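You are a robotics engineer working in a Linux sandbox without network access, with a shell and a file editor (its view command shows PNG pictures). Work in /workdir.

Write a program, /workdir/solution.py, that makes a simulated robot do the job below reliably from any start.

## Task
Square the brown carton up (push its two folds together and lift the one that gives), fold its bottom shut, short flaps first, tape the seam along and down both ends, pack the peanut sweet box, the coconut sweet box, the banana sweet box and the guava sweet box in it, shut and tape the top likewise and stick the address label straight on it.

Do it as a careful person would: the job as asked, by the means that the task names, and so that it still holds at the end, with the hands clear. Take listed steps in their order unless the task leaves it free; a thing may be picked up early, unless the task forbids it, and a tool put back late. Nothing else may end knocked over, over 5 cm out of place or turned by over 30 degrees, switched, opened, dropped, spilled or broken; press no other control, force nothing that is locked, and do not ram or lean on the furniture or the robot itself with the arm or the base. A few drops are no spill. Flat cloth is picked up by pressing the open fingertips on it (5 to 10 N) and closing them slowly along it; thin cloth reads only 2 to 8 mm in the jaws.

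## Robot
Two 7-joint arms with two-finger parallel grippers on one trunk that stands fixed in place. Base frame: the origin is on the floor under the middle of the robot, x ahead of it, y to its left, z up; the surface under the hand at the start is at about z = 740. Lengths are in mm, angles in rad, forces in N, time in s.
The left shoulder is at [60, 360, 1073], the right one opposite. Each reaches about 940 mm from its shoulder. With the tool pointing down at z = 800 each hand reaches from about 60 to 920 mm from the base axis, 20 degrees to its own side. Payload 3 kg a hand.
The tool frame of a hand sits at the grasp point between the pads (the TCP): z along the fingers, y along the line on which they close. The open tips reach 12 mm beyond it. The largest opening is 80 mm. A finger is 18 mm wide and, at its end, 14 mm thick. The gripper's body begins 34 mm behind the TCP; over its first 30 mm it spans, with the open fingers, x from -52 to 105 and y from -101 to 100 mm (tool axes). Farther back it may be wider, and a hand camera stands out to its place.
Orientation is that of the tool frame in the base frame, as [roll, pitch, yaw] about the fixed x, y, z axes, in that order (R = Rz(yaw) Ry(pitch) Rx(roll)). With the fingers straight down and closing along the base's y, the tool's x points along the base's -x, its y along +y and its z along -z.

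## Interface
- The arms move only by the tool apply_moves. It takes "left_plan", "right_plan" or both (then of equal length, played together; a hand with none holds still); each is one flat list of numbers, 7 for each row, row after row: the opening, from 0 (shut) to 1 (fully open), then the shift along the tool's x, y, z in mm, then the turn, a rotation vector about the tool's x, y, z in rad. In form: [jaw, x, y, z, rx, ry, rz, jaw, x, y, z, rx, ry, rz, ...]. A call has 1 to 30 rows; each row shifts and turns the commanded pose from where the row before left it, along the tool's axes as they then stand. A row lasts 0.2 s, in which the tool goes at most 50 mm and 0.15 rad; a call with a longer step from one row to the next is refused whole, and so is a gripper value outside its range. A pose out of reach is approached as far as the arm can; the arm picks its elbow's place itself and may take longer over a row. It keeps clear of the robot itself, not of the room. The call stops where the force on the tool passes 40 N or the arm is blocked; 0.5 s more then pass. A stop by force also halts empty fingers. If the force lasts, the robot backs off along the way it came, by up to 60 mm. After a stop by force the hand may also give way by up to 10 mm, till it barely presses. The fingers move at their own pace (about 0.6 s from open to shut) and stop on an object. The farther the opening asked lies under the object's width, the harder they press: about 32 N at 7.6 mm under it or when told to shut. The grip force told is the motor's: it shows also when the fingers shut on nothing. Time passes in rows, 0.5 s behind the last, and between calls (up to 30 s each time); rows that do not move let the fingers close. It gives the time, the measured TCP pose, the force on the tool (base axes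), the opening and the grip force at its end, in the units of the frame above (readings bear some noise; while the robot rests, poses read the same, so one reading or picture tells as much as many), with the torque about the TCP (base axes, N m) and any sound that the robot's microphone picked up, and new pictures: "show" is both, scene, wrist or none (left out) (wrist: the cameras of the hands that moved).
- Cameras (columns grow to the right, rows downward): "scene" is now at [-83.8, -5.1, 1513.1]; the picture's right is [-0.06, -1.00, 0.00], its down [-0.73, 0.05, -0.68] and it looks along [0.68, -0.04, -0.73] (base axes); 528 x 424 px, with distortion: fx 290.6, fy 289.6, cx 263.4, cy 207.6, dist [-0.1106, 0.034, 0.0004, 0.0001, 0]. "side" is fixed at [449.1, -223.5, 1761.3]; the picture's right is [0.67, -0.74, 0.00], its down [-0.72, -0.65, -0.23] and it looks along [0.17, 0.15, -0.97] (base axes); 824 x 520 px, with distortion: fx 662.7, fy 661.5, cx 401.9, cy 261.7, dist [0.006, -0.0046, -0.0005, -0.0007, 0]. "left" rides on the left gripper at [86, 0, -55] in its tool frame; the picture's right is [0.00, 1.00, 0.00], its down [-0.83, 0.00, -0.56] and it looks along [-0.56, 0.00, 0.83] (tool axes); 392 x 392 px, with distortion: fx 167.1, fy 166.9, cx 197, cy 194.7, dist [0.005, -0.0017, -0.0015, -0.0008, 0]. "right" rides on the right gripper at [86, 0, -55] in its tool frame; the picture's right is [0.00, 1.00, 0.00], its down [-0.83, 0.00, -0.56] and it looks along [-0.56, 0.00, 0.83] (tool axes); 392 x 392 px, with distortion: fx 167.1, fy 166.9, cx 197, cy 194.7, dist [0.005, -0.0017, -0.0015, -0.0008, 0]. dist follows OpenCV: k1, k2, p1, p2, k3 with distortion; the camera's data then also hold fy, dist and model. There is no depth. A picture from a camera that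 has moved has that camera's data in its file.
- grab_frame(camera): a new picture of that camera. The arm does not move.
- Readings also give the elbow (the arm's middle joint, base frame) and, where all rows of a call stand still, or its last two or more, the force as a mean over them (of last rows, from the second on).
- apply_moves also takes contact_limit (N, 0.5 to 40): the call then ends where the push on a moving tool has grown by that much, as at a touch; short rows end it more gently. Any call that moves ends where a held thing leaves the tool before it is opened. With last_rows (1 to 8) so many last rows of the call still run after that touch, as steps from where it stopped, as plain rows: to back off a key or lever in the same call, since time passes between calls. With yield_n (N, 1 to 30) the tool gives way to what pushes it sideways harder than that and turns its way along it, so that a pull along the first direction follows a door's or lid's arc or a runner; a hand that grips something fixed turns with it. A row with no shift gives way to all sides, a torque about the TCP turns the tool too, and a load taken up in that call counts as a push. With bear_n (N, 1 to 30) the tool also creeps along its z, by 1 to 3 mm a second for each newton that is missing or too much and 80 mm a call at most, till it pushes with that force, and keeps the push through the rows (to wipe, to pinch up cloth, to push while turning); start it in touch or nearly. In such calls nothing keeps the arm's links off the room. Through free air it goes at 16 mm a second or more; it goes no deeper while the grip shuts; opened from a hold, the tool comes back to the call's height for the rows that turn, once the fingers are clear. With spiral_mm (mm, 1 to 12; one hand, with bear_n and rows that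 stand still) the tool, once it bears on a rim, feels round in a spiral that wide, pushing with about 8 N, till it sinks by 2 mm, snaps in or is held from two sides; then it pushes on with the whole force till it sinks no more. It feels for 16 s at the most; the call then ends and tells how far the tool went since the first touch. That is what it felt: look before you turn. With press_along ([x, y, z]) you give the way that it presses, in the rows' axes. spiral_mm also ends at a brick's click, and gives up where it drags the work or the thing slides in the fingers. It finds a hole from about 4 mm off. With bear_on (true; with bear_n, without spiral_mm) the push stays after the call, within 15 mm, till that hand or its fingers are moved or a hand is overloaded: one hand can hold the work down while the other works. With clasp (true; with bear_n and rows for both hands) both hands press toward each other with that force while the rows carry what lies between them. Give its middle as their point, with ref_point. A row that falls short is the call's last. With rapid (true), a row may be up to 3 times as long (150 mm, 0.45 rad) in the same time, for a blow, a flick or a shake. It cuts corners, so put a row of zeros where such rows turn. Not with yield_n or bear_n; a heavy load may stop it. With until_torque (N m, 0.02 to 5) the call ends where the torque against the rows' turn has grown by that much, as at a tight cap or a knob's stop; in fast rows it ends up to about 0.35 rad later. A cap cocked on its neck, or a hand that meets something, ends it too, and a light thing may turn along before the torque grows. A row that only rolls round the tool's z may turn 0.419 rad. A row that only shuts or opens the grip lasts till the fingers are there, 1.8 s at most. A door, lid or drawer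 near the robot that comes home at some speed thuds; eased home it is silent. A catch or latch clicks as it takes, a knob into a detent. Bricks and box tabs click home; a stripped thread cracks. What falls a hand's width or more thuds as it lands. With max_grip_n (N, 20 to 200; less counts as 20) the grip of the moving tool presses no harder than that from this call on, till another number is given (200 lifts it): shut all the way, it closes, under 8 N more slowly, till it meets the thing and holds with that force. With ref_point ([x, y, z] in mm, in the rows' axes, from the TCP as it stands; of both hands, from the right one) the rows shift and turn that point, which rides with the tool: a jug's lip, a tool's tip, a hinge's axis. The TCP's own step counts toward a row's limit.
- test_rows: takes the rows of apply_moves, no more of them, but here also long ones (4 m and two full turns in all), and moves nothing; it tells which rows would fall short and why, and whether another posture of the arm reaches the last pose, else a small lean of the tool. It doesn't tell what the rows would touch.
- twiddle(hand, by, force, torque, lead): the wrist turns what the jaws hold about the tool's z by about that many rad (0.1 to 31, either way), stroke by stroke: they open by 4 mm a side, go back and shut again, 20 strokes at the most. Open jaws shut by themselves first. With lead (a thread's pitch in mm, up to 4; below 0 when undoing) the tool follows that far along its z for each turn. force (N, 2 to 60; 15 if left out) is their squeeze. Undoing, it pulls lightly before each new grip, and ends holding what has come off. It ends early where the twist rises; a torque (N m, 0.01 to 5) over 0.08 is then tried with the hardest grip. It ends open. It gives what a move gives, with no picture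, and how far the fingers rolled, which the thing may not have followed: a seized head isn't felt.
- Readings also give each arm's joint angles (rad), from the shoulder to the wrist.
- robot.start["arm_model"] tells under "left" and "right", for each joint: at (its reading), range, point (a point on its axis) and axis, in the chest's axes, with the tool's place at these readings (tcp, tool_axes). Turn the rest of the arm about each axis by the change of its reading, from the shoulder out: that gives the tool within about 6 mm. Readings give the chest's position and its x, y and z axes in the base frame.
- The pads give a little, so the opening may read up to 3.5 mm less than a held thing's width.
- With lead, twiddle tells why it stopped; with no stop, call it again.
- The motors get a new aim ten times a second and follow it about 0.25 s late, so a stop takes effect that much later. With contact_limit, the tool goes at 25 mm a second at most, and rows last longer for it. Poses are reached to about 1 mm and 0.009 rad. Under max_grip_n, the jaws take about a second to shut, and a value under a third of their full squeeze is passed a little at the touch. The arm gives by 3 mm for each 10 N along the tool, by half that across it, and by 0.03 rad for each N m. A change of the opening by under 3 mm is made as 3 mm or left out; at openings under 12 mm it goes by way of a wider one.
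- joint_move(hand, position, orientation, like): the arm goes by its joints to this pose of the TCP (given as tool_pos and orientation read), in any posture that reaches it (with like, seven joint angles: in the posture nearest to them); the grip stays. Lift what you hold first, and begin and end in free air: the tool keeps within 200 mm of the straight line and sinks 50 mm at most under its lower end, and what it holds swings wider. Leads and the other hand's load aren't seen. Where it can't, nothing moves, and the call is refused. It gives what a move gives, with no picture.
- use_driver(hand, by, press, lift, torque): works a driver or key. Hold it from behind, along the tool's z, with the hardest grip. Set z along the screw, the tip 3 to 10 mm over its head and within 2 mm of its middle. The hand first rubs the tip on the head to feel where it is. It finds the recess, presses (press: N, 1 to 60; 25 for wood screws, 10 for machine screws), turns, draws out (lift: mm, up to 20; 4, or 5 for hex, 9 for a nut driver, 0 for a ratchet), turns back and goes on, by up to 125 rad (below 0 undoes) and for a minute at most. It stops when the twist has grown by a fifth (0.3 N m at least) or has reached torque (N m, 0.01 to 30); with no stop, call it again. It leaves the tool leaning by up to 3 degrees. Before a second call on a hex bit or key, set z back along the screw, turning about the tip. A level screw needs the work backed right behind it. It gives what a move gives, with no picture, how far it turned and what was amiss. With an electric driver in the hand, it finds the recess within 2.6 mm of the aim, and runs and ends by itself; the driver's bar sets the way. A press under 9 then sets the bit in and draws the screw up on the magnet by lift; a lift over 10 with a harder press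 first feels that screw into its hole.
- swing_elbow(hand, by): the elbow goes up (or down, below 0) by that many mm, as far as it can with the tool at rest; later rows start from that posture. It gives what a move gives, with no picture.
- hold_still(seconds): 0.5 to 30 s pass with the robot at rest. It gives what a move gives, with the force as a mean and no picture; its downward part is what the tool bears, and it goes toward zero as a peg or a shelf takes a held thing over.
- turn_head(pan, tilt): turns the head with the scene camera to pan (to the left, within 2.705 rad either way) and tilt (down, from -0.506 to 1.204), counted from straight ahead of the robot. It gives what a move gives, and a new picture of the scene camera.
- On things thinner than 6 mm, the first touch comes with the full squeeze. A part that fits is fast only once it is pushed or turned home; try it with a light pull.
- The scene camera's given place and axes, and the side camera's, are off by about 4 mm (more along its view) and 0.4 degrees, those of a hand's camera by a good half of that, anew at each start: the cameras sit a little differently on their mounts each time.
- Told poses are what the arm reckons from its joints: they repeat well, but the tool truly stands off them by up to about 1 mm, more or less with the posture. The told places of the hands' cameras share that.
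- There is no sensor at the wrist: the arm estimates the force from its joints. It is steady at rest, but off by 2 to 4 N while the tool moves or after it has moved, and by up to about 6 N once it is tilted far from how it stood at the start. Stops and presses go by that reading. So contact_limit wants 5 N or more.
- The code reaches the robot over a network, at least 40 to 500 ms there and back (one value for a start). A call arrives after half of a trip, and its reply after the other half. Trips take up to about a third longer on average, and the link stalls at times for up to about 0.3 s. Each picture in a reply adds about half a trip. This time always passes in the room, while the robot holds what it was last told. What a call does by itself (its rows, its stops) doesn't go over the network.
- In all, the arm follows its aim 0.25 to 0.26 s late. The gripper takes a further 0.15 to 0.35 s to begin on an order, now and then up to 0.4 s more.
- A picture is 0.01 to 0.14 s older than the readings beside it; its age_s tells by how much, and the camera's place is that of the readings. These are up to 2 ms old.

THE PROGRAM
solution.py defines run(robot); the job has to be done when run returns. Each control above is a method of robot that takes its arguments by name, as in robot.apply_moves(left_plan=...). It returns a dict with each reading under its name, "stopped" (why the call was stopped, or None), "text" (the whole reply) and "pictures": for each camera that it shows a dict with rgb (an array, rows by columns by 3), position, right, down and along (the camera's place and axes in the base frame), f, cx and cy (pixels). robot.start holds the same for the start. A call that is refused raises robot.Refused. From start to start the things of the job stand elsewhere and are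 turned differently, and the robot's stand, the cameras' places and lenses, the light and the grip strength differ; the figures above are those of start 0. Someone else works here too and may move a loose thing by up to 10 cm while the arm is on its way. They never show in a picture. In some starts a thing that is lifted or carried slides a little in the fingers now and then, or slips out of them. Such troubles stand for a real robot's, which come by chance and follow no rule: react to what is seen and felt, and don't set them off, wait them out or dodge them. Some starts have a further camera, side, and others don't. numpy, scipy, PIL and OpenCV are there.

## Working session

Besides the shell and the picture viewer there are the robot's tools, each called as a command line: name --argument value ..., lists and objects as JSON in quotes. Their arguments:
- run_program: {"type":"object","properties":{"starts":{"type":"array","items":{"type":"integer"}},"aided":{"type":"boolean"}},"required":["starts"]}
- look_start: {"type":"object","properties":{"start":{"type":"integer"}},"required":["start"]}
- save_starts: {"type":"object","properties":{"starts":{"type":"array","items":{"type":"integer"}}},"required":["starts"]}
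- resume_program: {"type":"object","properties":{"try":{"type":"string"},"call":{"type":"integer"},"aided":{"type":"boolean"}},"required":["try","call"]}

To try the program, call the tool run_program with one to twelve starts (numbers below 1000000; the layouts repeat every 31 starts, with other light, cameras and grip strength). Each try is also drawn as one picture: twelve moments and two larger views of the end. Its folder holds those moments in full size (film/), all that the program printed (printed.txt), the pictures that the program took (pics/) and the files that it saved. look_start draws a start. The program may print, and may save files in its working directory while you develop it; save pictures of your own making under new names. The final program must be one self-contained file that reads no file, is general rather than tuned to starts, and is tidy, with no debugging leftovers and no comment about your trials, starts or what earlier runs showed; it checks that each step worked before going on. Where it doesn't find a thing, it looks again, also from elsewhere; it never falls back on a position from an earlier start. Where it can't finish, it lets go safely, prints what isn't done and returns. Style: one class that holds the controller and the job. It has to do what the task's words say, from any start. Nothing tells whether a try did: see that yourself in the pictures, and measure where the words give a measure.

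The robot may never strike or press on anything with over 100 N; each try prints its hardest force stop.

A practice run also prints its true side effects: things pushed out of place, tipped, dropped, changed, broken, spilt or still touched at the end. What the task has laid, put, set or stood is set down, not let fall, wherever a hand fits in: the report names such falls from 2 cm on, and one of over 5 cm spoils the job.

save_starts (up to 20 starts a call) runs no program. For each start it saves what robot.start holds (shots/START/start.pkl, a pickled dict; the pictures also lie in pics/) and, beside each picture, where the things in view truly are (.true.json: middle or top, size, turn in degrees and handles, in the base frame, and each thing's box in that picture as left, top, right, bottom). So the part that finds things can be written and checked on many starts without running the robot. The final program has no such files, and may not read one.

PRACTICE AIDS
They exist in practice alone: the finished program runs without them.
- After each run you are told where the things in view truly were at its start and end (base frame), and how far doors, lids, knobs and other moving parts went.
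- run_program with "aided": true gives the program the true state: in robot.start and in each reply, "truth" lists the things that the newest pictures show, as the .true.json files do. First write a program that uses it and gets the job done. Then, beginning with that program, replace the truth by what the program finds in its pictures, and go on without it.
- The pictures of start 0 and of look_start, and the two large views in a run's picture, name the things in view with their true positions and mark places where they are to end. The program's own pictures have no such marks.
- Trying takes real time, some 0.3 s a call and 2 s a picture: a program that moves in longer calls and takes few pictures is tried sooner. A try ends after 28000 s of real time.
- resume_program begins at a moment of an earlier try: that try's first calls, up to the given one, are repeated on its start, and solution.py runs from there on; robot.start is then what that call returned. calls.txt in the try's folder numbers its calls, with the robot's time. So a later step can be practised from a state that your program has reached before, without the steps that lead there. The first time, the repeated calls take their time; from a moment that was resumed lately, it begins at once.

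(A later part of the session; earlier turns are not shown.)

```bash
cd /workdir; cat src/c_motion.py src/d_look.py
```

```text
class CartonPacker:
    """The controller and the job."""

    def __init__(self, robot):
        self.robot = robot
        self.reading, self.heard = {}, []
        self.take(robot.start)
        self.target = {hand: self.measured(hand) for hand in HANDS}
        self.jaw = {hand: 1.0 for hand in HANDS}
        self.hand_points = np.vstack([lattice(*part) for part in HAND_PARTS])
        self.put_down = {}  # for a hand that holds something, the function that sets it down safely

        self.greys, self.mounts = {}, {hand: [] for hand in HANDS}
        self.edge = self.left_edge = self.back = 500.0
        self.places, self.things = {}, {}  # the frames of what has been found, and the boxes to keep clear of
        self.spot = self.flat_spot = self.tube_spot = self.reserved = self.needed = None

        self.centre, self.along = None, X
        self.flaps = None  # the angles of the upper flaps while the carton stands: left, right, near, far
        self.quarters = [0, 1]
        self.loose = list(SWEETS)
        self.gun_home = self.in_gun = None
        self.bite = 0

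    # ---------------------------------------------------------------- moving

    def take(self, reply):
        self.reading.update(reply)
        if reply.get('heard'):
            self.heard += [sound.strip() for sound in str(reply['heard']).split(',')]
        return reply

    def measured(self, hand):
        turn = Rotation.from_euler('xyz', self.reading[hand + '_orientation'])
        return pose(self.reading[hand + '_tool_pos'], turn.as_matrix())

    def force(self, hand):
        return np.array(self.reading[hand + '_contact_force'])

    def gap(self, hand):
        return self.reading[hand + '_finger_gap']

    def clearance(self, frame, jaw, spare=(), things=None):
        """The least distance from a hand in this pose to the things on the table, and the nearest thing."""
        body = place(frame, self.hand_points)
        points = np.vstack([body, place(frame, finger_points(jaw))])
        distances = [(box_distance(points, *box), name) for name, box in (things or self.things).items() if name not in spare]
        return min(distances + [(body[:, 2].min() - TABLE, 'table')])

    def interpolate(self, ways, step, turn, low_step=10):
        """Cuts ways of poses or (pose, opening) pairs, played together, into rows of (pose, opening).

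        The rows are short wherever a hand is low enough to meet something.
        """
        now = {hand: (self.target[hand], self.jaw[hand]) for hand in ways}
        rows = {hand: [] for hand in ways}
        for index in range(max(map(len, ways.values()))):
            legs = {}
            for hand, way in ways.items():
                entry = way[min(index, len(way) - 1)]
                goal, jaw = entry if isinstance(entry, tuple) else (entry, now[hand][1])
                start = now[hand][0]
                goal = start if goal is None else goal
                legs[hand] = (start, goal[:3, 3] - start[:3, 3], turn_between(start, goal), jaw)
                now[hand] = (goal, jaw)
            length = max(np.linalg.norm(leg[1]) for leg in legs.values())
            angle = max(np.degrees(np.linalg.norm(leg[2])) for leg in legs.values())
            part, height = 0.0, min(leg[0][2, 3] for leg in legs.values())
            while part < 1 - 1e-9:
                short = min(step, np.interp(height - TABLE, [95, 140], [low_step, step]))
                part += (1 - part) / np.ceil((1 - part) * max(length / short, angle / turn, 1) - 1e-6)
                for hand, (start, travel, rotation, jaw) in legs.items():
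                    turned = start[:3, :3] @ cv2.Rodrigues(rotation * part)[0]
                    rows[hand].append((pose(start[:3, 3] + travel * part, turned), jaw))
                height = min(sequence[-1][0][2, 3] for sequence in rows.values())
        return rows

    def plans(self, rows):
        plans = {}
        for hand, sequence in rows.items():
            before, numbers = self.target[hand], []
            for frame, jaw in sequence:
                travel = before[:3, :3].T @ (frame[:3, 3] - before[:3, 3])
                numbers += [jaw, *travel, *turn_between(before, frame)]
                before = frame
            plans[hand + '_plan'] = [float(number) for number in numbers]
        return plans

    @staticmethod
    def ways(left, right):
        given = {'left': left, 'right': right}
        return {hand: way if isinstance(way, list) else [way] for hand, way in given.items() if way is not None}

    def falls_short(self, plans):
        text = self.robot.test_rows(**plans)['text']
        return text if 'fall short' in text else None

    def reachable(self, left=None, right=None):
        rows = self.interpolate(self.ways(left, right), 2000, 100, 2000)
        return not self.falls_short(self.plans({hand: every[::-((len(every) + 29) // 30)][::-1] for hand, every in rows.items()}))

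    def move(self, left=None, right=None, step=45.0, turn=8.0, spare=(), **options):
        """Takes the hands along their ways. Only the things named in spare may be touched."""
        rows = self.interpolate(self.ways(left, right), step, turn)
        for hand, sequence in rows.items():
            least = min(1, self.clearance(self.target[hand], self.jaw[hand], spare)[0] - 1)
            distance, name = min(self.clearance(*row, spare) for row in sequence)
            if distance < least:
                raise Trouble(f'the {hand} hand would meet the {name}')
        for index in range(0, len(next(iter(rows.values()))), 30):
            batch = {hand: sequence[index:index + 30] for hand, sequence in rows.items()}
            plans = self.plans(batch)
            short = self.falls_short(plans)
            if short:
                raise Trouble('out of reach: ' + short)
            stopped = self.take(self.robot.apply_moves(**plans, **options))['stopped']
            for hand, sequence in batch.items():
                self.target[hand], self.jaw[hand] = sequence[-1]
            if stopped:
                self.target.update({hand: self.measured(hand) for hand in batch})
                if 'left the tool' in stopped:
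                    self.put_down.clear()
                raise Trouble(stopped)

    def way_to(self, hand, goal, jaw=None, height=1020.0):
        """A way up, across and down to goal on which the wrist stays within its range."""
        start = self.target[hand]
        ends = [shift(frame, max(0, height - frame[2, 3]) * UP) for frame in (start, goal)]
        ends = [shift(end, max(0, 15 - slack(hand, end)) * unit((shoulder(hand) - end[:3, 3]) * (1, 1, 0))) for end in ends]
        yaws = [wrist_yaw(hand, yaw_of(frame)) for frame in (start, goal)]
        parts = np.linspace(0, 1, int(abs(yaws[1] - yaws[0]) // 100) + 2)[1:-1]
        between = [pose((1 - p) * ends[0][:3, 3] + p * ends[1][:3, 3], tool(np.interp(p, [0, 1], yaws))) for p in parts]
        return [ends[0], *between, (ends[1], self.jaw[hand] if jaw is None else jaw), goal]

    def nudge(self, hand, by, **options):
        self.move(**{hand: shift(self.target[hand], by)}, **options)

    def bear(self, hand, way, **options):
        """Takes a hand that bears on something along a way, and carries on after a jolt that has passed."""
        for _ in range(3):
            try:
                return self.move(**{hand: way}, **options)
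            except Trouble as trouble:
                if 'force on the tool' not in str(trouble) or np.linalg.norm(self.force(hand)) > 25:
                    raise
                way = way[np.argmin([sum(offset(frame, self.target[hand])) for frame in way]):]
        return self.move(**{hand: way}, **options)

    def grip(self, hand, jaw, **options):
        self.move(**{hand: [(None, jaw)] * 3}, **options)
        return self.gap(hand)

    def press(self, hand, force, reach, spare=()):
        """Lowers a hand in small steps, by reach at most, until it pushes with about force; gives its height at the touch."""
        rest, lowest = self.force(hand)[2], self.target[hand][2, 3] - reach
        load = 0
        while load < force - 2:
            if self.target[hand][2, 3] < lowest:
                raise Trouble(f'the {hand} hand finds nothing to press on')
            self.bear(hand, [shift(self.target[hand], -np.clip(GIVE * (force - load), 1, 3) * UP)], step=2, spare=spare)
            load = self.force(hand)[2] - rest
        return self.target[hand][2, 3] + GIVE * load

    def wait(self, seconds):
        self.take(self.robot.hold_still(seconds=seconds))

    def picture(self, camera):
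        return self.take(self.robot.grab_frame(camera=camera))['pictures'][camera]

    def park(self, *hands):
        """Raises the hands, takes them to their own sides and sets the arms in their usual posture; a wound-up arm goes by its joints."""
        goals = {hand: pose((430, 430 * SIDE[hand] - 90, 1060), tool()) for hand in hands}
        ways = {hand: self.way_to(hand, goal) for hand, goal in goals.items()}
        if self.reachable(**ways):
            self.move(**ways)
        for hand, goal in goals.items():
            if np.abs(vec(*self.reading[hand + '_joint angles']) - POSTURE[hand]).max() > 0.35:
                self.take(self.robot.joint_move(hand=hand, position=goal[:3, 3].tolist(), orientation=[np.pi, 0.0, np.pi], like=POSTURE[hand]))
                self.target[hand] = goal

    def retreat(self):
        """Sets down what is held, frees the hands and takes them out of the way, the empty ones first."""
        for hand in sorted(HANDS, key=lambda hand: hand in self.put_down):
            actions = [partial(self.grip, hand, min(1, self.gap(hand) / 80 + 0.2), spare=self.things),
                       lambda: self.nudge(hand, -40 * self.target[hand][:3, 2], step=15, spare=self.things),
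                       lambda: self.nudge(hand, max(0, 1000 - self.target[hand][2, 3]) * UP, step=25, spare=self.things)]
            for action in [self.put_down.pop(hand), *actions] if hand in self.put_down else actions:
                with suppress(Trouble, self.robot.Refused):
                    action()
        for hand in HANDS:
            with suppress(Trouble, self.robot.Refused):
                self.park(hand)

    # ---------------------------------------------------------------- seeing

    def view(self, camera):
        """A new picture, freed of distortion, with its colours taken relative to the table's."""
        picture = self.picture(camera)
        lens = vec((picture['f'], 0, picture['cx'] - 0.5), (0, picture['fy'], picture['cy'] - 0.5), (0, 0, 1))
        axes, position = vec(picture['right'], picture['down'], picture['along']), vec(*picture['position'])
        if camera in HANDS:
            position += self.measured(camera)[:3, :3] @ self.mount(camera)
        view = SimpleNamespace(matrix=lens @ np.column_stack([axes, -axes @ position]), position=position, focal=picture['f'])
        image = cv2.undistort(np.float32(picture['rgb']) + 4, lens, vec(*picture.get('dist', [0] * 5)))
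        view.seen = cv2.erode(np.uint8(image.min(2) > 3.9), np.ones((3, 3), np.uint8))
        self.hide_arms(view)
        logs = np.log(np.maximum(image, 4))
        logs = logs - self.table_colour(camera, view, logs)
        red, blue = logs[..., 0] - logs[..., 1], logs[..., 2] - logs[..., 1]
        view.hue, view.strength = np.degrees(np.arctan2(blue, red)), np.hypot(red, blue)
        view.light = logs.max(2)
        return view

    def calibrate(self, hand, view):
        """Learns from the black pads of the open fingers how the hand's camera sits on its mount."""
        frame, view = self.measured(hand), SimpleNamespace(**vars(view))
        pads = [corners((17, 8.5, 19), (1.5, side * (self.gap(hand) / 2 + 3.8), -0.7)) for side in (-1, 1)]
        view.seen = np.ones_like(view.seen)
        view.seen[int(project(view, place(frame, (9, 0, -9)))[0][1]):] = 0
        error, match = fit([view], ['black'], lambda *by: [place(frame, pad - by) for pad in pads], [(0, 0, 0)], (2, 2, 2), 15)
        if match > 0.2 and np.abs(error).max() < 11:
            self.mounts[hand].append(self.mount(hand) + error)

    def mount(self, hand):
        return np.median(self.mounts[hand] or [(0, 0, 0)], 0)

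    def hide_arms(self, view):
        for hand in HANDS:
            frame, elbow = self.measured(hand), vec(*self.reading[hand + '_elbow'])
            body = place(frame, self.hand_points)
            arm = np.vstack([np.linspace(place(frame, (0, 0, -230)), elbow, 14), np.linspace(elbow, shoulder(hand), 8)])
            groups = ((body[np.linalg.norm(body - view.position, axis=1) > 50], 9), (arm, 80),
                      (place(frame, finger_points(self.gap(hand) / 80)), 7))
            for points, radius in groups:
                for pixel, depth in zip(*project(view, points)):
                    if depth > 2 * radius:
                        cv2.circle(view.seen, np.int32(pixel).tolist(), int(view.focal * radius / depth + 1), 0, -1)

    def blank(self, views, names):
        """Leaves out of the views what the named things cover."""
        for view, name in product(views, names & set(self.things)):
            frame, size = self.things[name]
            pixels, depths = project(view, place(frame, corners(size)))
            if depths.min() > 100:
                cv2.fillConvexPoly(view.seen, cv2.convexHull(np.int32(pixels)), 0)

    def table_colour(self, camera, view, logs):
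        """The logarithm of the table's colour in this picture."""
        xs, ys = np.arange(self.edge + 20, self.edge + 450, 8), np.arange(-700, 300, 8.0)
        samples = np.stack([from_above(view, image, xs, ys, TABLE).ravel() for image in (*logs.transpose(2, 0, 1), 1)], 1)
        samples = samples[samples[:, 3] > 0.999, :3]
        table = self.greys[camera] if camera in self.greys else np.median(samples, 0)
        for reach in (0.2, 0.12, 0.08):
            tint = samples - table
            near = np.ptp(tint, axis=1) < reach
            if near.sum() > 100:
                table = np.median(samples[near], 0)
        self.greys[camera] = table
        return np.float32(table)

    def find_surroundings(self, view):
        """Finds the table's front and left edges and the foot of the poster."""
        def step(profile):
            return np.argmax(np.convolve(profile, [1] * 10 + [-1] * 10, 'valid')) + 10

        table = colour(view, 'table')
        xs, ys = np.arange(160, 680, 4.0), np.arange(-300, 300, 8.0)
        self.edge = xs[step(from_above(view, table, xs, ys, TABLE - 25).mean(1))]
        xs, ys = self.edge + np.arange(40, 400, 8.0), np.arange(720, 200, -4.0)
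        self.left_edge = ys[step(from_above(view, table, xs, ys, TABLE).mean(0))]
        xs, ys = self.edge + np.arange(400, 640, 4.0), np.arange(-500, -120, 8.0)
        pale = np.percentile(from_above(view, np.maximum(view.light, 0) * (view.strength < 0.2), xs, ys, TABLE), 80, axis=1)
        self.back = xs[np.argmax(pale > pale.max() / 2)]
        self.things['poster'] = (pose((self.back - 20, -220, TABLE), spin(Y, 24)) @ pose((40, 0, 150)), (80, 800, 310))

    def brightest(self, views, name, z, size, near):
        """The place on the table, or within 140 mm of the point near, with the most of a thing's colour."""
        xs, ys = np.arange(self.edge, self.back - (70 if name == 'label' else 0), 5.0), np.arange(-850, 560, 5.0)

        def share(view, shade):
            return cv2.GaussianBlur(from_above(view, colour(view, shade), xs, ys, z), None, size / 15, borderType=cv2.BORDER_CONSTANT)

        if name == 'label':
            heat = np.max([np.minimum(share(view, 'white'), share(view, 'dark')) for view in views], 0)
        else:
            heat = np.max([share(view, name) for view in views], 0)
        if near is not None:
            heat *= np.hypot(xs[:, None] - near[0], ys - near[1]) < 140
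        row, column = np.unravel_index(heat.argmax(), heat.shape)
        return vec(xs[row], ys[column])

    @staticmethod
    def looks(name):
        """A lying thing's colours, its shape as a function of its place and heading, and the height of its frame."""
        if name in SWEETS:
            z = TABLE + SWEETS[name][2] / 2
            return [name, BANDS[name]], box_shape(SWEETS[name], z), z
        return {'label': (['white'], box_shape((*LABEL, 0), TABLE + FEEDER[2]), TABLE + FEEDER[2]),
                'gun': (['gun'], gun_shape, GUN_HEIGHT), 'flat': (['card'], box_shape(FLAT, TABLE + 5), TABLE)}[name]

    def recognise(self, name, views, near=None):
        """Looks for a thing that lies on the table; notes its place and tells whether it was there."""
        colours, shape, z = self.looks(name)
        shade, rise, size, yaws = {'label': (name, 0, 100, (-30, 0, 30)), 'gun': (name, 15, 120, range(0, 360, 15)),
                                   'flat': ('card', 0, 300, range(0, 180, 15))}.get(name, (name, 10, 70, range(0, 180, 30)))
        spot = self.brightest(views, shade, z + rise, size, near)
        middles = [(35, 12, 0), (-45, -15, 0), (-85, -17, 0)] if name == 'gun' else [(0, 0, 0)]
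        starts = [(*(spot + size / 9 * vec(*aside) - (spin(UP, yaw) @ middle)[:2]), yaw)
                  for yaw in yaws for middle in middles for aside in product((0, -1, 1), repeat=2)]
        if name in self.places:
            starts.append(numbers_of(self.places[name]))
        (x, y, yaw), match = fit(views, colours, shape, starts, (8, 8, 8))
        frame = level(x, y, wrap(yaw, 180) if name == 'label' else yaw, z)
        match *= max(in_sight(view, shape(x, y, yaw)) for view in views) > 0.7
        if name == 'gun' and match < 0.75 and 'carton' in self.things:
            match, frame = max((match, frame), *[self.fit_on_edge(views, rest, starts) for rest in GUN_ON_EDGE], key=first)
        if match < 0.45 or (name == 'label' and x > self.back - 50):
            return False
        if name == 'flat':
            frame = max((frame, level(x, y, yaw + 180)), key=lambda turned: self.slot_depth(views, turned))
        self.note_place(name, frame)
        return True

    def fit_on_edge(self, views, rest, starts):
        """How well the gun, resting on an edge, matches the views, and its frame."""
        self.blank(views, {'carton'})
        found, match = fit(views, ['gun', 'tape'], lambda *numbers: gun_body(on_edge(rest, *numbers)), starts, (8, 8, 8))
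        frame = on_edge(rest, *found)
        return match * (max(in_sight(view, gun_body(frame)) for view in views) > 0.7), frame

    def note_place(self, name, frame):
        self.places[name] = frame
        self.things.update(parts_of(name, frame))

    def forget(self, name):
        """Takes a thing that is being worked on off the list of those to keep clear of."""
        for part in names_of(name):
            self.things.pop(part, None)

    @staticmethod
    def slot_depth(views, flat):
        """How dark the flat carton is where the slots beside its upper short panel should be."""
        slots = vec(*[[(x, side * y, 11) for side in (-1, 1) for y in range(60, 120, 4)] for x in range(-40, -19, 2)])
        pixels = [np.float32(project(view, place(flat, slots))[0]) for view in views]
        return -sum(cv2.remap(view.light, at, None, cv2.INTER_LINEAR).mean(1).min() for view, at in zip(views, pixels))

    def look_at(self, hand, point, distance=340):
        """A view of point from above."""
        yaw = np.clip(heading(point - shoulder(hand)), -45, 45)
        poses = [look_pose(point, yaw, lean, distance) for lean in (12, 20, 28, 36, 44)]
        goal = max(poses, key=lambda frame: min(slack(hand, frame), 25))
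        self.move(**{hand: self.way_to(hand, shift(goal, max(0, 1020 - goal[2, 3]) * UP), 1.0)})
        view = self.view(hand)
        self.calibrate(hand, view)
        return view

    def overviews(self):
        """Yields views of the whole table: first from the head, then from the hands."""
        self.move(**{hand: self.way_to(hand, pose((380, 560 * SIDE[hand], 1100), tool())) for hand in HANDS})
        for pan, tilt in ((-0.15, 0.8), (0.2, 0.9), (-0.5, 0.9)):
            self.take(self.robot.turn_head(pan=pan, tilt=tilt))
            yield self.view('scene')
        for hand, y in (('left', 300), ('left', 0), ('right', -550), ('right', -250)):
            for ahead in (100, 300):
                view = self.look_at(hand, vec(self.edge + ahead, y, TABLE), 420)
                self.park(hand)
                yield view

    def search(self, names):
        missing = list(names)
        for view in self.overviews():
            missing = [name for name in missing if not self.recognise(name, [view])]
            if not missing:
                return
        raise Trouble('not found: ' + ', '.join(missing))

    def find(self, name):
        """Looks closely at a thing on the table, and at the boxes around it, and gives its frame."""
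        hand = 'right' if name in ('flat', 'gun') else 'left'
        for _ in range(4):
            before = self.places[name][:3, 3]
            view = self.look_at(hand, before, 400 if name == 'flat' else 340)
            for other in self.loose:
                if other != name and in_sight(view, [place(self.places[other], corners(SWEETS[other]))]) == 1:
                    self.recognise(other, [view], self.places[other][:3, 3])
            if not self.recognise(name, [view], before):
                self.search([name])
            elif np.linalg.norm(self.places[name][:3, 3] - before) < 60:
                return self.places[name]
        raise Trouble(f'the {name} cannot be seen clearly')

    def confirm(self, name, *hands, play=10):
        """Makes sure, with the hands that hover over a thing and have it in plain sight, that it still lies where it was last seen."""
        (colours, shape, _), frame = self.looks(name), self.places[name]
        views = [view for view in map(self.view, hands) if self.room(np.linspace(view.position, frame[:3, 3], 30), names_of(name)) > 10]
        before = numbers_of(frame)
        still = agreement(views, [evidence(view, colours) for view in views], shape(*before))
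        now, match = fit(views, colours, shape, [before], (5, 5, 3))
        if still < -0.2 or (np.abs(now - before).max() > play and still < match - 0.15):
            raise Trouble(f'the {name} has been moved')

    def survey(self):
        """Finds everything, first from afar and then from close by, and plans where to work."""
        self.find_surroundings(next(self.overviews()))
        self.find_surroundings(self.view('scene'))
        self.search(['flat', 'gun', 'label', *SWEETS])
        self.gun_home = self.find('gun')
        self.find('flat')
        self.park('right')
        for name in (*SWEETS, 'label'):
            self.find(name)
        self.choose_spots()

    def carton_views(self, hands):
        """Views of the carton from its sides, with the other things blanked out."""
        middle = vec(*self.centre[:2], 840)
        for hand in hands:
            if abs(self.reading[hand + '_joint angles'][2]) > 0.25:
                self.park(hand)
        self.move(**{hand: self.way_to(hand, look_pose(middle, -70 * SIDE[hand], 46, 430), height=1050) for hand in hands})
        views = [self.view(hand) for hand in hands]
        self.blank(views, {'roll', 'gun', 'peanut'})
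        return views

    def fit_carton(self, hands, *guesses):
        """Fits each guess (shape, heading, angles) around the carton's last place; gives the best one's number, heading and angles."""
        for _ in range(3):
            views, (x, y) = self.carton_views(hands), self.centre[:2]
            fits = [fit(views, ['card'], shape, [(x + a, y + b, yaw, *angles) for a, b in product((0, -70, 70), repeat=2)],
                        (6, 6, 3, *[10] * len(angles))) for shape, yaw, angles in guesses]
            best = int(np.argmax([match for _, match in fits]))
            found, match = fits[best]
            self.centre = vec(*found[:2], self.centre[2])
            if match > 0.6 and np.hypot(*(found[:2] - (x, y))) < 60:
                return best, found[2], found[3:]
        raise Trouble('the carton does not stand as it should')

    def find_carton(self, *hands):
        """Finds the standing carton and gives the angles of its upper flaps."""
        _, yaw, angles = self.fit_carton(hands or HANDS, (carton_shape(self.centre[2]), heading(self.along), self.flaps))
        self.along = spin(UP, yaw) @ X
        return np.minimum(angles, 90)

    def carton_parts(self):
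        return parts_of('carton', level(*self.centre[:2], heading(self.along)))

    def check_carton(self, flaps):
        """Makes sure that the carton has kept its place and that its upper flaps stand at about these angles."""
        before, self.flaps = self.centre, flaps
        angles = self.find_carton()
        if np.linalg.norm(self.centre - before) > 25:
            raise Trouble('the carton has slid away')
        if (np.abs(angles - flaps) > 60).any():
            raise Trouble('the flaps do not stand as they should')
```

```bash
cd /workdir; cat src/d_square.py
```

```text
    # ---------------------------------------------------------------- squaring the carton up

    def room(self, points, spare=(*SWEETS, 'flat')):
        """How far the points stay from the things on the table, but for those named in spare."""
        return min(box_distance(points, *box) for name, box in self.things.items() if name not in spare)

    def room_for(self, name, frame):
        """How far a thing at this place stays from the others and from the table's edges."""
        return min(frame[0, 3] - self.edge - 10, self.left_edge - frame[1, 3] - 15, self.room(place(frame, outline_of(name)), names_of(name)))

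    def in_the_way(self, points):
        return [name for name in self.loose if box_distance(points, self.places[name], SWEETS[name]) < 8]

    def choose_spots(self):
        """Settles where the carton stands and where it is squared up: in reach, and with few boxes in the way."""
        def merit(points, spare_reach, cleared=()):
            return min(self.room(points), spare_reach, 20) - 4 * len(set(self.in_the_way(points)) - set(cleared))

        def low(frame):
            points = place(frame, self.hand_points)
            return points[points[:, 2] < TABLE + FEEDER[2] + 20]

        def standing(x, y):
            palms = [low(self.palm(hand, level(x, y, 0), quarter, angle, away, 8 * (angle > 0))) for hand in HANDS
                     for quarter in (0, 1) for angle in (0, 30, 60, 90) for away in (-5, 14)]
            points = np.vstack([footprint(level(x, y, 0), 240, 190), footprint(level(x, y, 0), 190, 250), *palms])
            left_reach, gun_tail = 815 - np.hypot(x - 5, y - 360), np.hypot(x - 429, y + 337) - SHOULDER
            return merit(points, min(left_reach, gun_tail)) - abs(x - np.clip(self.edge + 110, 560, 620)) / 20, (x, y), points

        def lying(x, y):
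            flat = level(x, y, -90)
            _, left, right, opened = self.squaring_poses(flat)
            pairs = [(left(-118, 1), right(270, 4)), *map(opened, (35, 42, 50, 58, 65, 95))]
            poses = [entry for pair in pairs for entry in zip(HANDS, pair)] + [('left', shift(pairs[-1][0], 25 * Y))]
            tube = vec(x, y + HALF_WIDTH - CARRY)
            stops = [tube, np.maximum(tube, (575, -260)), self.spot]
            points = np.vstack([footprint(shift(flat, -10 * Y), 440, 260), *[low(frame) for _, frame in poses],
                                *[footprint(level(*at, 0), 260, 240) for a, b in zip(stops, stops[1:]) for at in np.linspace(a, b, 3)]])
            effort = np.linalg.norm(flat[:2, 3] - self.places['flat'][:2, 3]) / 50 + 6 * (x < 560)
            return merit(points, min(slack(*entry) for entry in poses), self.in_the_way(standing_points)) - effort, flat, stops[1], points

        least = max(505, self.edge + 85)
        _, self.spot, standing_points = max((standing(x, y) for x in least + np.arange(0, 61, 15) for y in range(-270, -59, 15)), key=first)
        xs = np.arange(max(440, self.edge + 85), max(600, self.edge + 161), 25)
        _, self.flat_spot, self.tube_spot, points = max((lying(x, y) for x in xs for y in range(-380, -119, 20)), key=first)
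        self.reserved = np.vstack([points, standing_points])

    def sliding_way(self, start, goal, room):
        """A short way of frames along which a thing slides from start to goal; room tells how freely it passes a way."""
        yaw, turn = heading(start[:3, 0]), wrap(heading(goal[:3, 0]) - heading(start[:3, 0]))
        ends = vec((*start[:2, 3], yaw), (*goal[:2, 3], yaw + turn))

        def frames(stops):
            return [level(*numbers, start[2, 3]) for a, b in zip(stops, stops[1:])
                    for numbers in np.linspace(a, b, int(np.abs((b - a) / (20, 20, 6)).max()) + 2)[1:]]

        middle = ends.mean(0)
        vias = [(x, y) for x in middle[0] + np.arange(-120, 121, 40) for y in middle[1] + np.arange(-120, 121, 40) if x > self.edge + 50]
        stops = [[ends[0], vec(*via, yaw + a * turn), vec(*via, yaw + b * turn), ends[1]]
                 for via in vias for a, b in ((0, 1), (0, 0), (1, 1), (0.5, 0.5))]
        return [start, *max(map(frames, [ends, *stops]), key=lambda way: min(room(way), 15) - len(way) / 5)]

    def drag(self, hand, name, way, touch, jaw, force):
        """Presses the fingertips on a thing, in the pose touch, and slides it along the table by the frames of way."""
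        self.move(**{hand: self.way_to(hand, shift(touch, 60 * UP), jaw)})
        self.move(**{hand: shift(touch, 7 * UP)}, step=8, spare=names_of(name), contact_limit=TOUCH)
        if name in self.things:
            self.confirm(name, hand, play=10 if name in SWEETS else 30)
        self.press(hand, force, 18, names_of(name))
        touch = np.linalg.inv(way[0]) @ self.target[hand]
        self.bear(hand, [frame @ touch for frame in way[1:]], step=8, turn=4, spare=names_of(name))
        self.nudge(hand, 80 * UP, spare=names_of(name))
        if name in self.things:
            self.note_place(name, way[-1])

    def drag_carton(self, name, way, height):
        """Drags the flat carton or the lying tube. It lags behind the fingers, so they turn a little farther."""
        turn = wrap(heading(way[-1][:3, 0]) - heading(way[0][:3, 0]))
        touch = pose(way[0][:3, 3] + (height + 12) * UP, tool(-turn / 2 - abs(turn) / 4))
        self.drag('right', name, [*way, way[-1] @ pose((0, 0, 0), spin(UP, 0.08 * turn + np.clip(0.6 * turn, -4, 4)))], touch, 1.0, 12)

    def pull_clear(self, hand, name, top, grasp_room):
        """Presses on the point top of a thing that is hemmed in or far off and slides it to where grasp_room is enough."""
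        def ease(frame, rises=(0, 60, 120)):
            return min(*[self.clearance(shift(frame, rise * UP), 0.2, names_of(name))[0] - 4 for rise in rises], slack(hand, frame))

        thing, outward = self.places[name], heading(top - shoulder(hand))
        touch = max((touching(tool(outward + turn, pitch), top + thing[:3, :3] @ (x, y, 0), UP, 16)
                     for x, y in ((0, 0), (0, 12), (0, -12), (22, 0), (-22, 0)) for pitch in (0, 10) for turn in sorted(range(-90, 91, 15), key=abs)),
                    key=lambda frame: min(ease(frame), 10))
        room, free = self.room_for(name, thing) - 1, ease(touch) - 1
        for margin, distance, direction in product((10, 6), range(20, 200, 15), range(0, 360, 12)):
            stages = np.linspace(0, distance * spin(UP, direction) @ X, distance // 12 + 1)
            if (all(self.room_for(name, shift(thing, by)) > min(room, margin - 4) and ease(shift(touch, by), [0]) > min(free, margin - 6)
                    for by in stages[::-1]) and grasp_room(shift(thing, stages[-1])) > margin):
                return self.drag(hand, name, [shift(thing, by) for by in stages], touch, 0.2, 7 if name in SWEETS else 12)
        raise Trouble(f'there is no room to take the {name}')

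    def lay_flat(self):
        """Slides the flat carton to where it is squared, with its bottom flaps toward the robot."""
        outline = lattice(vec(-184, -127, 5), vec(184, 127, 5.1), 30)
        outline = outline[(np.abs(outline[:, :2]) == (184, 127)).any(1) & (outline[:, 2] == 5)]
        for _ in range(8):
            flat = self.find('flat')
            way = self.sliding_way(flat, self.flat_spot, lambda frames: self.room(sweep(frames, outline)))
            swept = np.vstack([self.reserved, *[footprint(frame, 370, 260) for frame in way[2::2]]])
            self.needed = np.vstack([swept, footprint(flat, 370, 260)])
            awkward = [name for name in SWEETS if name in self.in_the_way(swept) or self.later_room(name, self.places[name]) < 5]
            if awkward:
                self.clear_boxes(awkward)
            elif np.less(offset(flat, self.flat_spot), (12, 4)).all():
                self.forget('flat')
                return flat
            else:
                self.drag_carton('flat', way, 10)
        raise Trouble('the flat carton does not slide')

    def squaring_poses(self, flat, sag=0.0):
        """Functions that give the hands' poses for squaring up the flat carton, in the frame of its lower long wall.

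        The left fingertips, which hang lower than aimed by sag, skim the table.
        """
        frame, yaw, wall = shift(flat, -HALF_WIDTH * flat[:3, 0]), heading(flat[:3, 0]), 2 * HALF_WIDTH

        def left(x, z, pitch=0.0):
            orientation = tool(yaw, pitch)
            return pose(place(frame, (x, 0, z + sag + 18 * sin(pitch))) - orientation @ (-9, 0, 12), orientation)

        def right(x, z, tilt=15, finger=HOOK):
            orientation = spin(frame[:3, 0], -tilt) @ tool(yaw + 135)
            return pose(place(frame, (x, 20 if finger is HOOK else -36, z)) - orientation @ finger, orientation)

        def opened(angle):
            """Both hands with the short walls at angle; the left one keeps its body off the rising wall."""
            squeeze, carry = np.interp(angle, [10, 25, 40], [14, 1, 0]), np.interp(angle, [25, 65], [0, CARRY])
            pitch = np.interp(angle, [35, 65], [0, 22])
            body = place(np.linalg.inv(frame) @ left(-HALF_LENGTH, 1, pitch), self.hand_points)
            body = body[body[:, 2] < wall]
            depth = ((body[:, 0] + HALF_LENGTH) * sin(angle) - (body[:, 2] - BOARD) * cos(angle) + BOARD).max() / sin(angle)
            return (left(-HALF_LENGTH - max(0, depth) * (angle > 45) + squeeze + carry, np.interp(angle, [15, 25, 45], [2, 4, 6]), pitch),
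                    right(HALF_LENGTH + wall * cos(angle) + BOARD * sin(angle) - squeeze + carry, max(4, wall * sin(angle) - 5)))

        return frame, left, right, opened

    def square_up(self):
        """Pushes the folds together, lifts the right one, and bends the open tube past square so that it stays."""
        flat = self.lay_flat()
        frame, left, right, _ = self.squaring_poses(flat)
        self.move(left=self.way_to('left', left(-115, 30), 0.75), right=self.way_to('right', right(267, 30), 1.0))
        self.move(left=left(-115, 6), right=right(267, 6), step=5, contact_limit=TOUCH)
        self.confirm('flat', *HANDS)
        _, left, right, opened = self.squaring_poses(flat, self.press('left', 8, 12) - left(-115, 0)[2, 3])

        def both(angles, step):
            lefts, rights = zip(*map(opened, angles))
            self.move(left=list(lefts), right=list(rights), step=step)

        def squeeze():
            return (self.force('right') - self.force('left')) @ frame[:3, 0] / 2

        self.move(left=[left(-115, 2), left(-91, 2)], right=[right(267, 4), right(241, 4)], step=3)
        if squeeze() < 16:
            raise Trouble('the folds are not between the fingers')
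        self.move(right=[opened(5)[1], opened(10)[1]], step=2)
        both((15, 20, 25), 4)
        both((30, 35, 40), 8)
        if squeeze() > 14:
            raise Trouble('the carton does not open')
        both(range(45, 96, 5), 8)
        self.bend_tube(frame, right)

    def bend_tube(self, frame, right):
        """Takes the open tube over with one fingertip on its top, leans it far past square and lets it come back."""
        x, wall = place(np.linalg.inv(frame) @ self.target['right'], THUMB)[0], 2 * HALF_WIDTH

        def top(angle, lead, depth):
            return right(x + wall * (cos(angle) - cos(92)) - lead, 2 * BOARD + wall * sin(angle) - depth, -4, THUMB)

        self.move(right=right(x, 151.5, 8, THUMB), step=3, turn=3)
        self.move(left=[shift(self.target['left'], -out * frame[:3, 0] + up * UP) for out, up in ((15, 0), (60, 60), (160, 200))])
        self.move(right=right(x, 152, -4, THUMB), turn=4)
        self.move(right=[top(a, np.interp(a, [90, 105], [0, 4]), np.interp(a, [100, 134], [5, 1])) for a in np.linspace(92, 134, 8)], step=16)
        self.wait(20)
        self.move(right=[top(angle, 0, 0) for angle in np.linspace(134, 88, 8)] + [top(88, 0, -40)], step=16)
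        self.centre, self.along = place(frame, (CARRY, 0, HALF_WIDTH + BOARD)), frame[:3, 0]
        _, yaw, (angle,) = self.fit_carton(HANDS, (tube_shape, heading(self.along), [85]))
        self.along = spin(UP, yaw) @ X
        if abs(angle - 90) > 20:
            raise Trouble('the carton does not stay square')

    @staticmethod
    def pinch(frame, hinge, inward):
        """The pose in which the right hand pinches a long flap; hinge and the way toward it are given in frame."""
        return frame @ pose(hinge - 66 * inward, aim(cos(25) * inward + sin(25) * X, cos(25) * X - sin(25) * inward))

    def upright_pinch(self, x, y, yaw, rise=0):
        """The pose in which the right hand holds the standing tube, whose heading is counted from 180."""
        return self.pinch(level(x, y, 180 + yaw, TABLE + LONG_HINGE + FLAP + rise), vec(10, HALF_WIDTH + BOARD / 2, LONG_HINGE), -UP)

    def take_flap(self, way):
        self.move(right=way[:-2])
        self.move(right=way[-2:], step=20)
        if not 2.5 < self.grip('right', 0, max_grip_n=200) < 6:
            raise Trouble('the flap is not between the fingers')

    def carry_tube(self, yaw):
        """Turns the hanging tube from this heading and stands it on its spot."""
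        start, goal = vec(*self.centre[:2], yaw), vec(*self.spot, 0)
        self.move(right=[self.upright_pinch(*numbers, 20) for numbers in np.linspace(start, goal, 4)[1:]], step=20, turn=5)
        self.centre[:2], self.along = self.spot, X
        self.move(right=self.upright_pinch(*goal, 5), step=4)
        self.grip('right', 0.5)
        self.move(right=self.target['right'] @ pose((0, 0, -70)))

    def tip_up(self, yaw, angle):
        """Takes the lying tube by its upper bottom flap and stands it up, or slides it to where the hand can do so."""
        tube = level(*self.centre[:2], yaw, TABLE + HALF_WIDTH + BOARD)
        grasp = self.pinch(tube, vec(HALF_WIDTH * cos(angle), -LONG_HINGE, HALF_WIDTH * sin(angle) + 1.5), cos(22) * Y - sin(22) * UP)
        ready = shift(grasp, -28 * tube[:3, 1])
        approach = [*self.way_to('right', shift(ready, 45 * UP), 1.0), ready, grasp]
        tipping = [shift(turn_about(grasp, tube[:3, 3], -tube[:3, 0], turn), np.interp(turn, [0, 15, 45], [0, 45, 75]) * UP)
                   for turn in (5, 10, 15, 30, 45, 60, 70)]
        if self.reachable(right=approach + tipping):
            self.take_flap(approach)
            self.move(right=tipping, step=15, turn=4)
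            self.carry_tube(yaw + 180)
        else:
            way = self.sliding_way(tube, level(*self.tube_spot, -90, tube[2, 3]), lambda frames: 15)
            self.drag_carton('tube', way, BOARD - HALF_WIDTH + 2 * HALF_WIDTH * sin(angle))
            self.centre[:2], self.along, self.tube_spot = self.tube_spot, -Y, self.tube_spot + 15

    def stand_up(self):
        """Stands the tube on its top flaps at its spot, its length pointing ahead."""
        height = TABLE + LONG_HINGE + FLAP
        for _ in range(6):
            yaw = heading(self.along)
            standing, yaw, angles = self.fit_carton(HANDS, (tube_shape, wrap(yaw + 90, 180) - 90, [85]), (carton_shape(height), yaw, []))
            self.along = spin(UP, yaw) @ X
            if standing and np.linalg.norm(self.centre[:2] - self.spot) < 18 and abs(wrap(yaw, 180)) < 4:
                self.centre[2], self.along, self.flaps = height, spin(UP, wrap(yaw, 180)) @ X, [0] * 4
                return
            self.park(*HANDS)
            if standing:
                yaw = wrap(yaw - 45, 180) + 45
                grasp = self.upright_pinch(*self.centre[:2], yaw)
                self.take_flap([*self.way_to('right', grasp @ pose((0, 0, -70)), 0.7, 1080), grasp @ pose((0, 0, -40)), grasp])
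                self.nudge('right', 20 * UP, step=5)
                self.carry_tube(yaw)
            else:
                self.tip_up(yaw, angles[0])
        raise Trouble('the carton does not stand on its spot')
```

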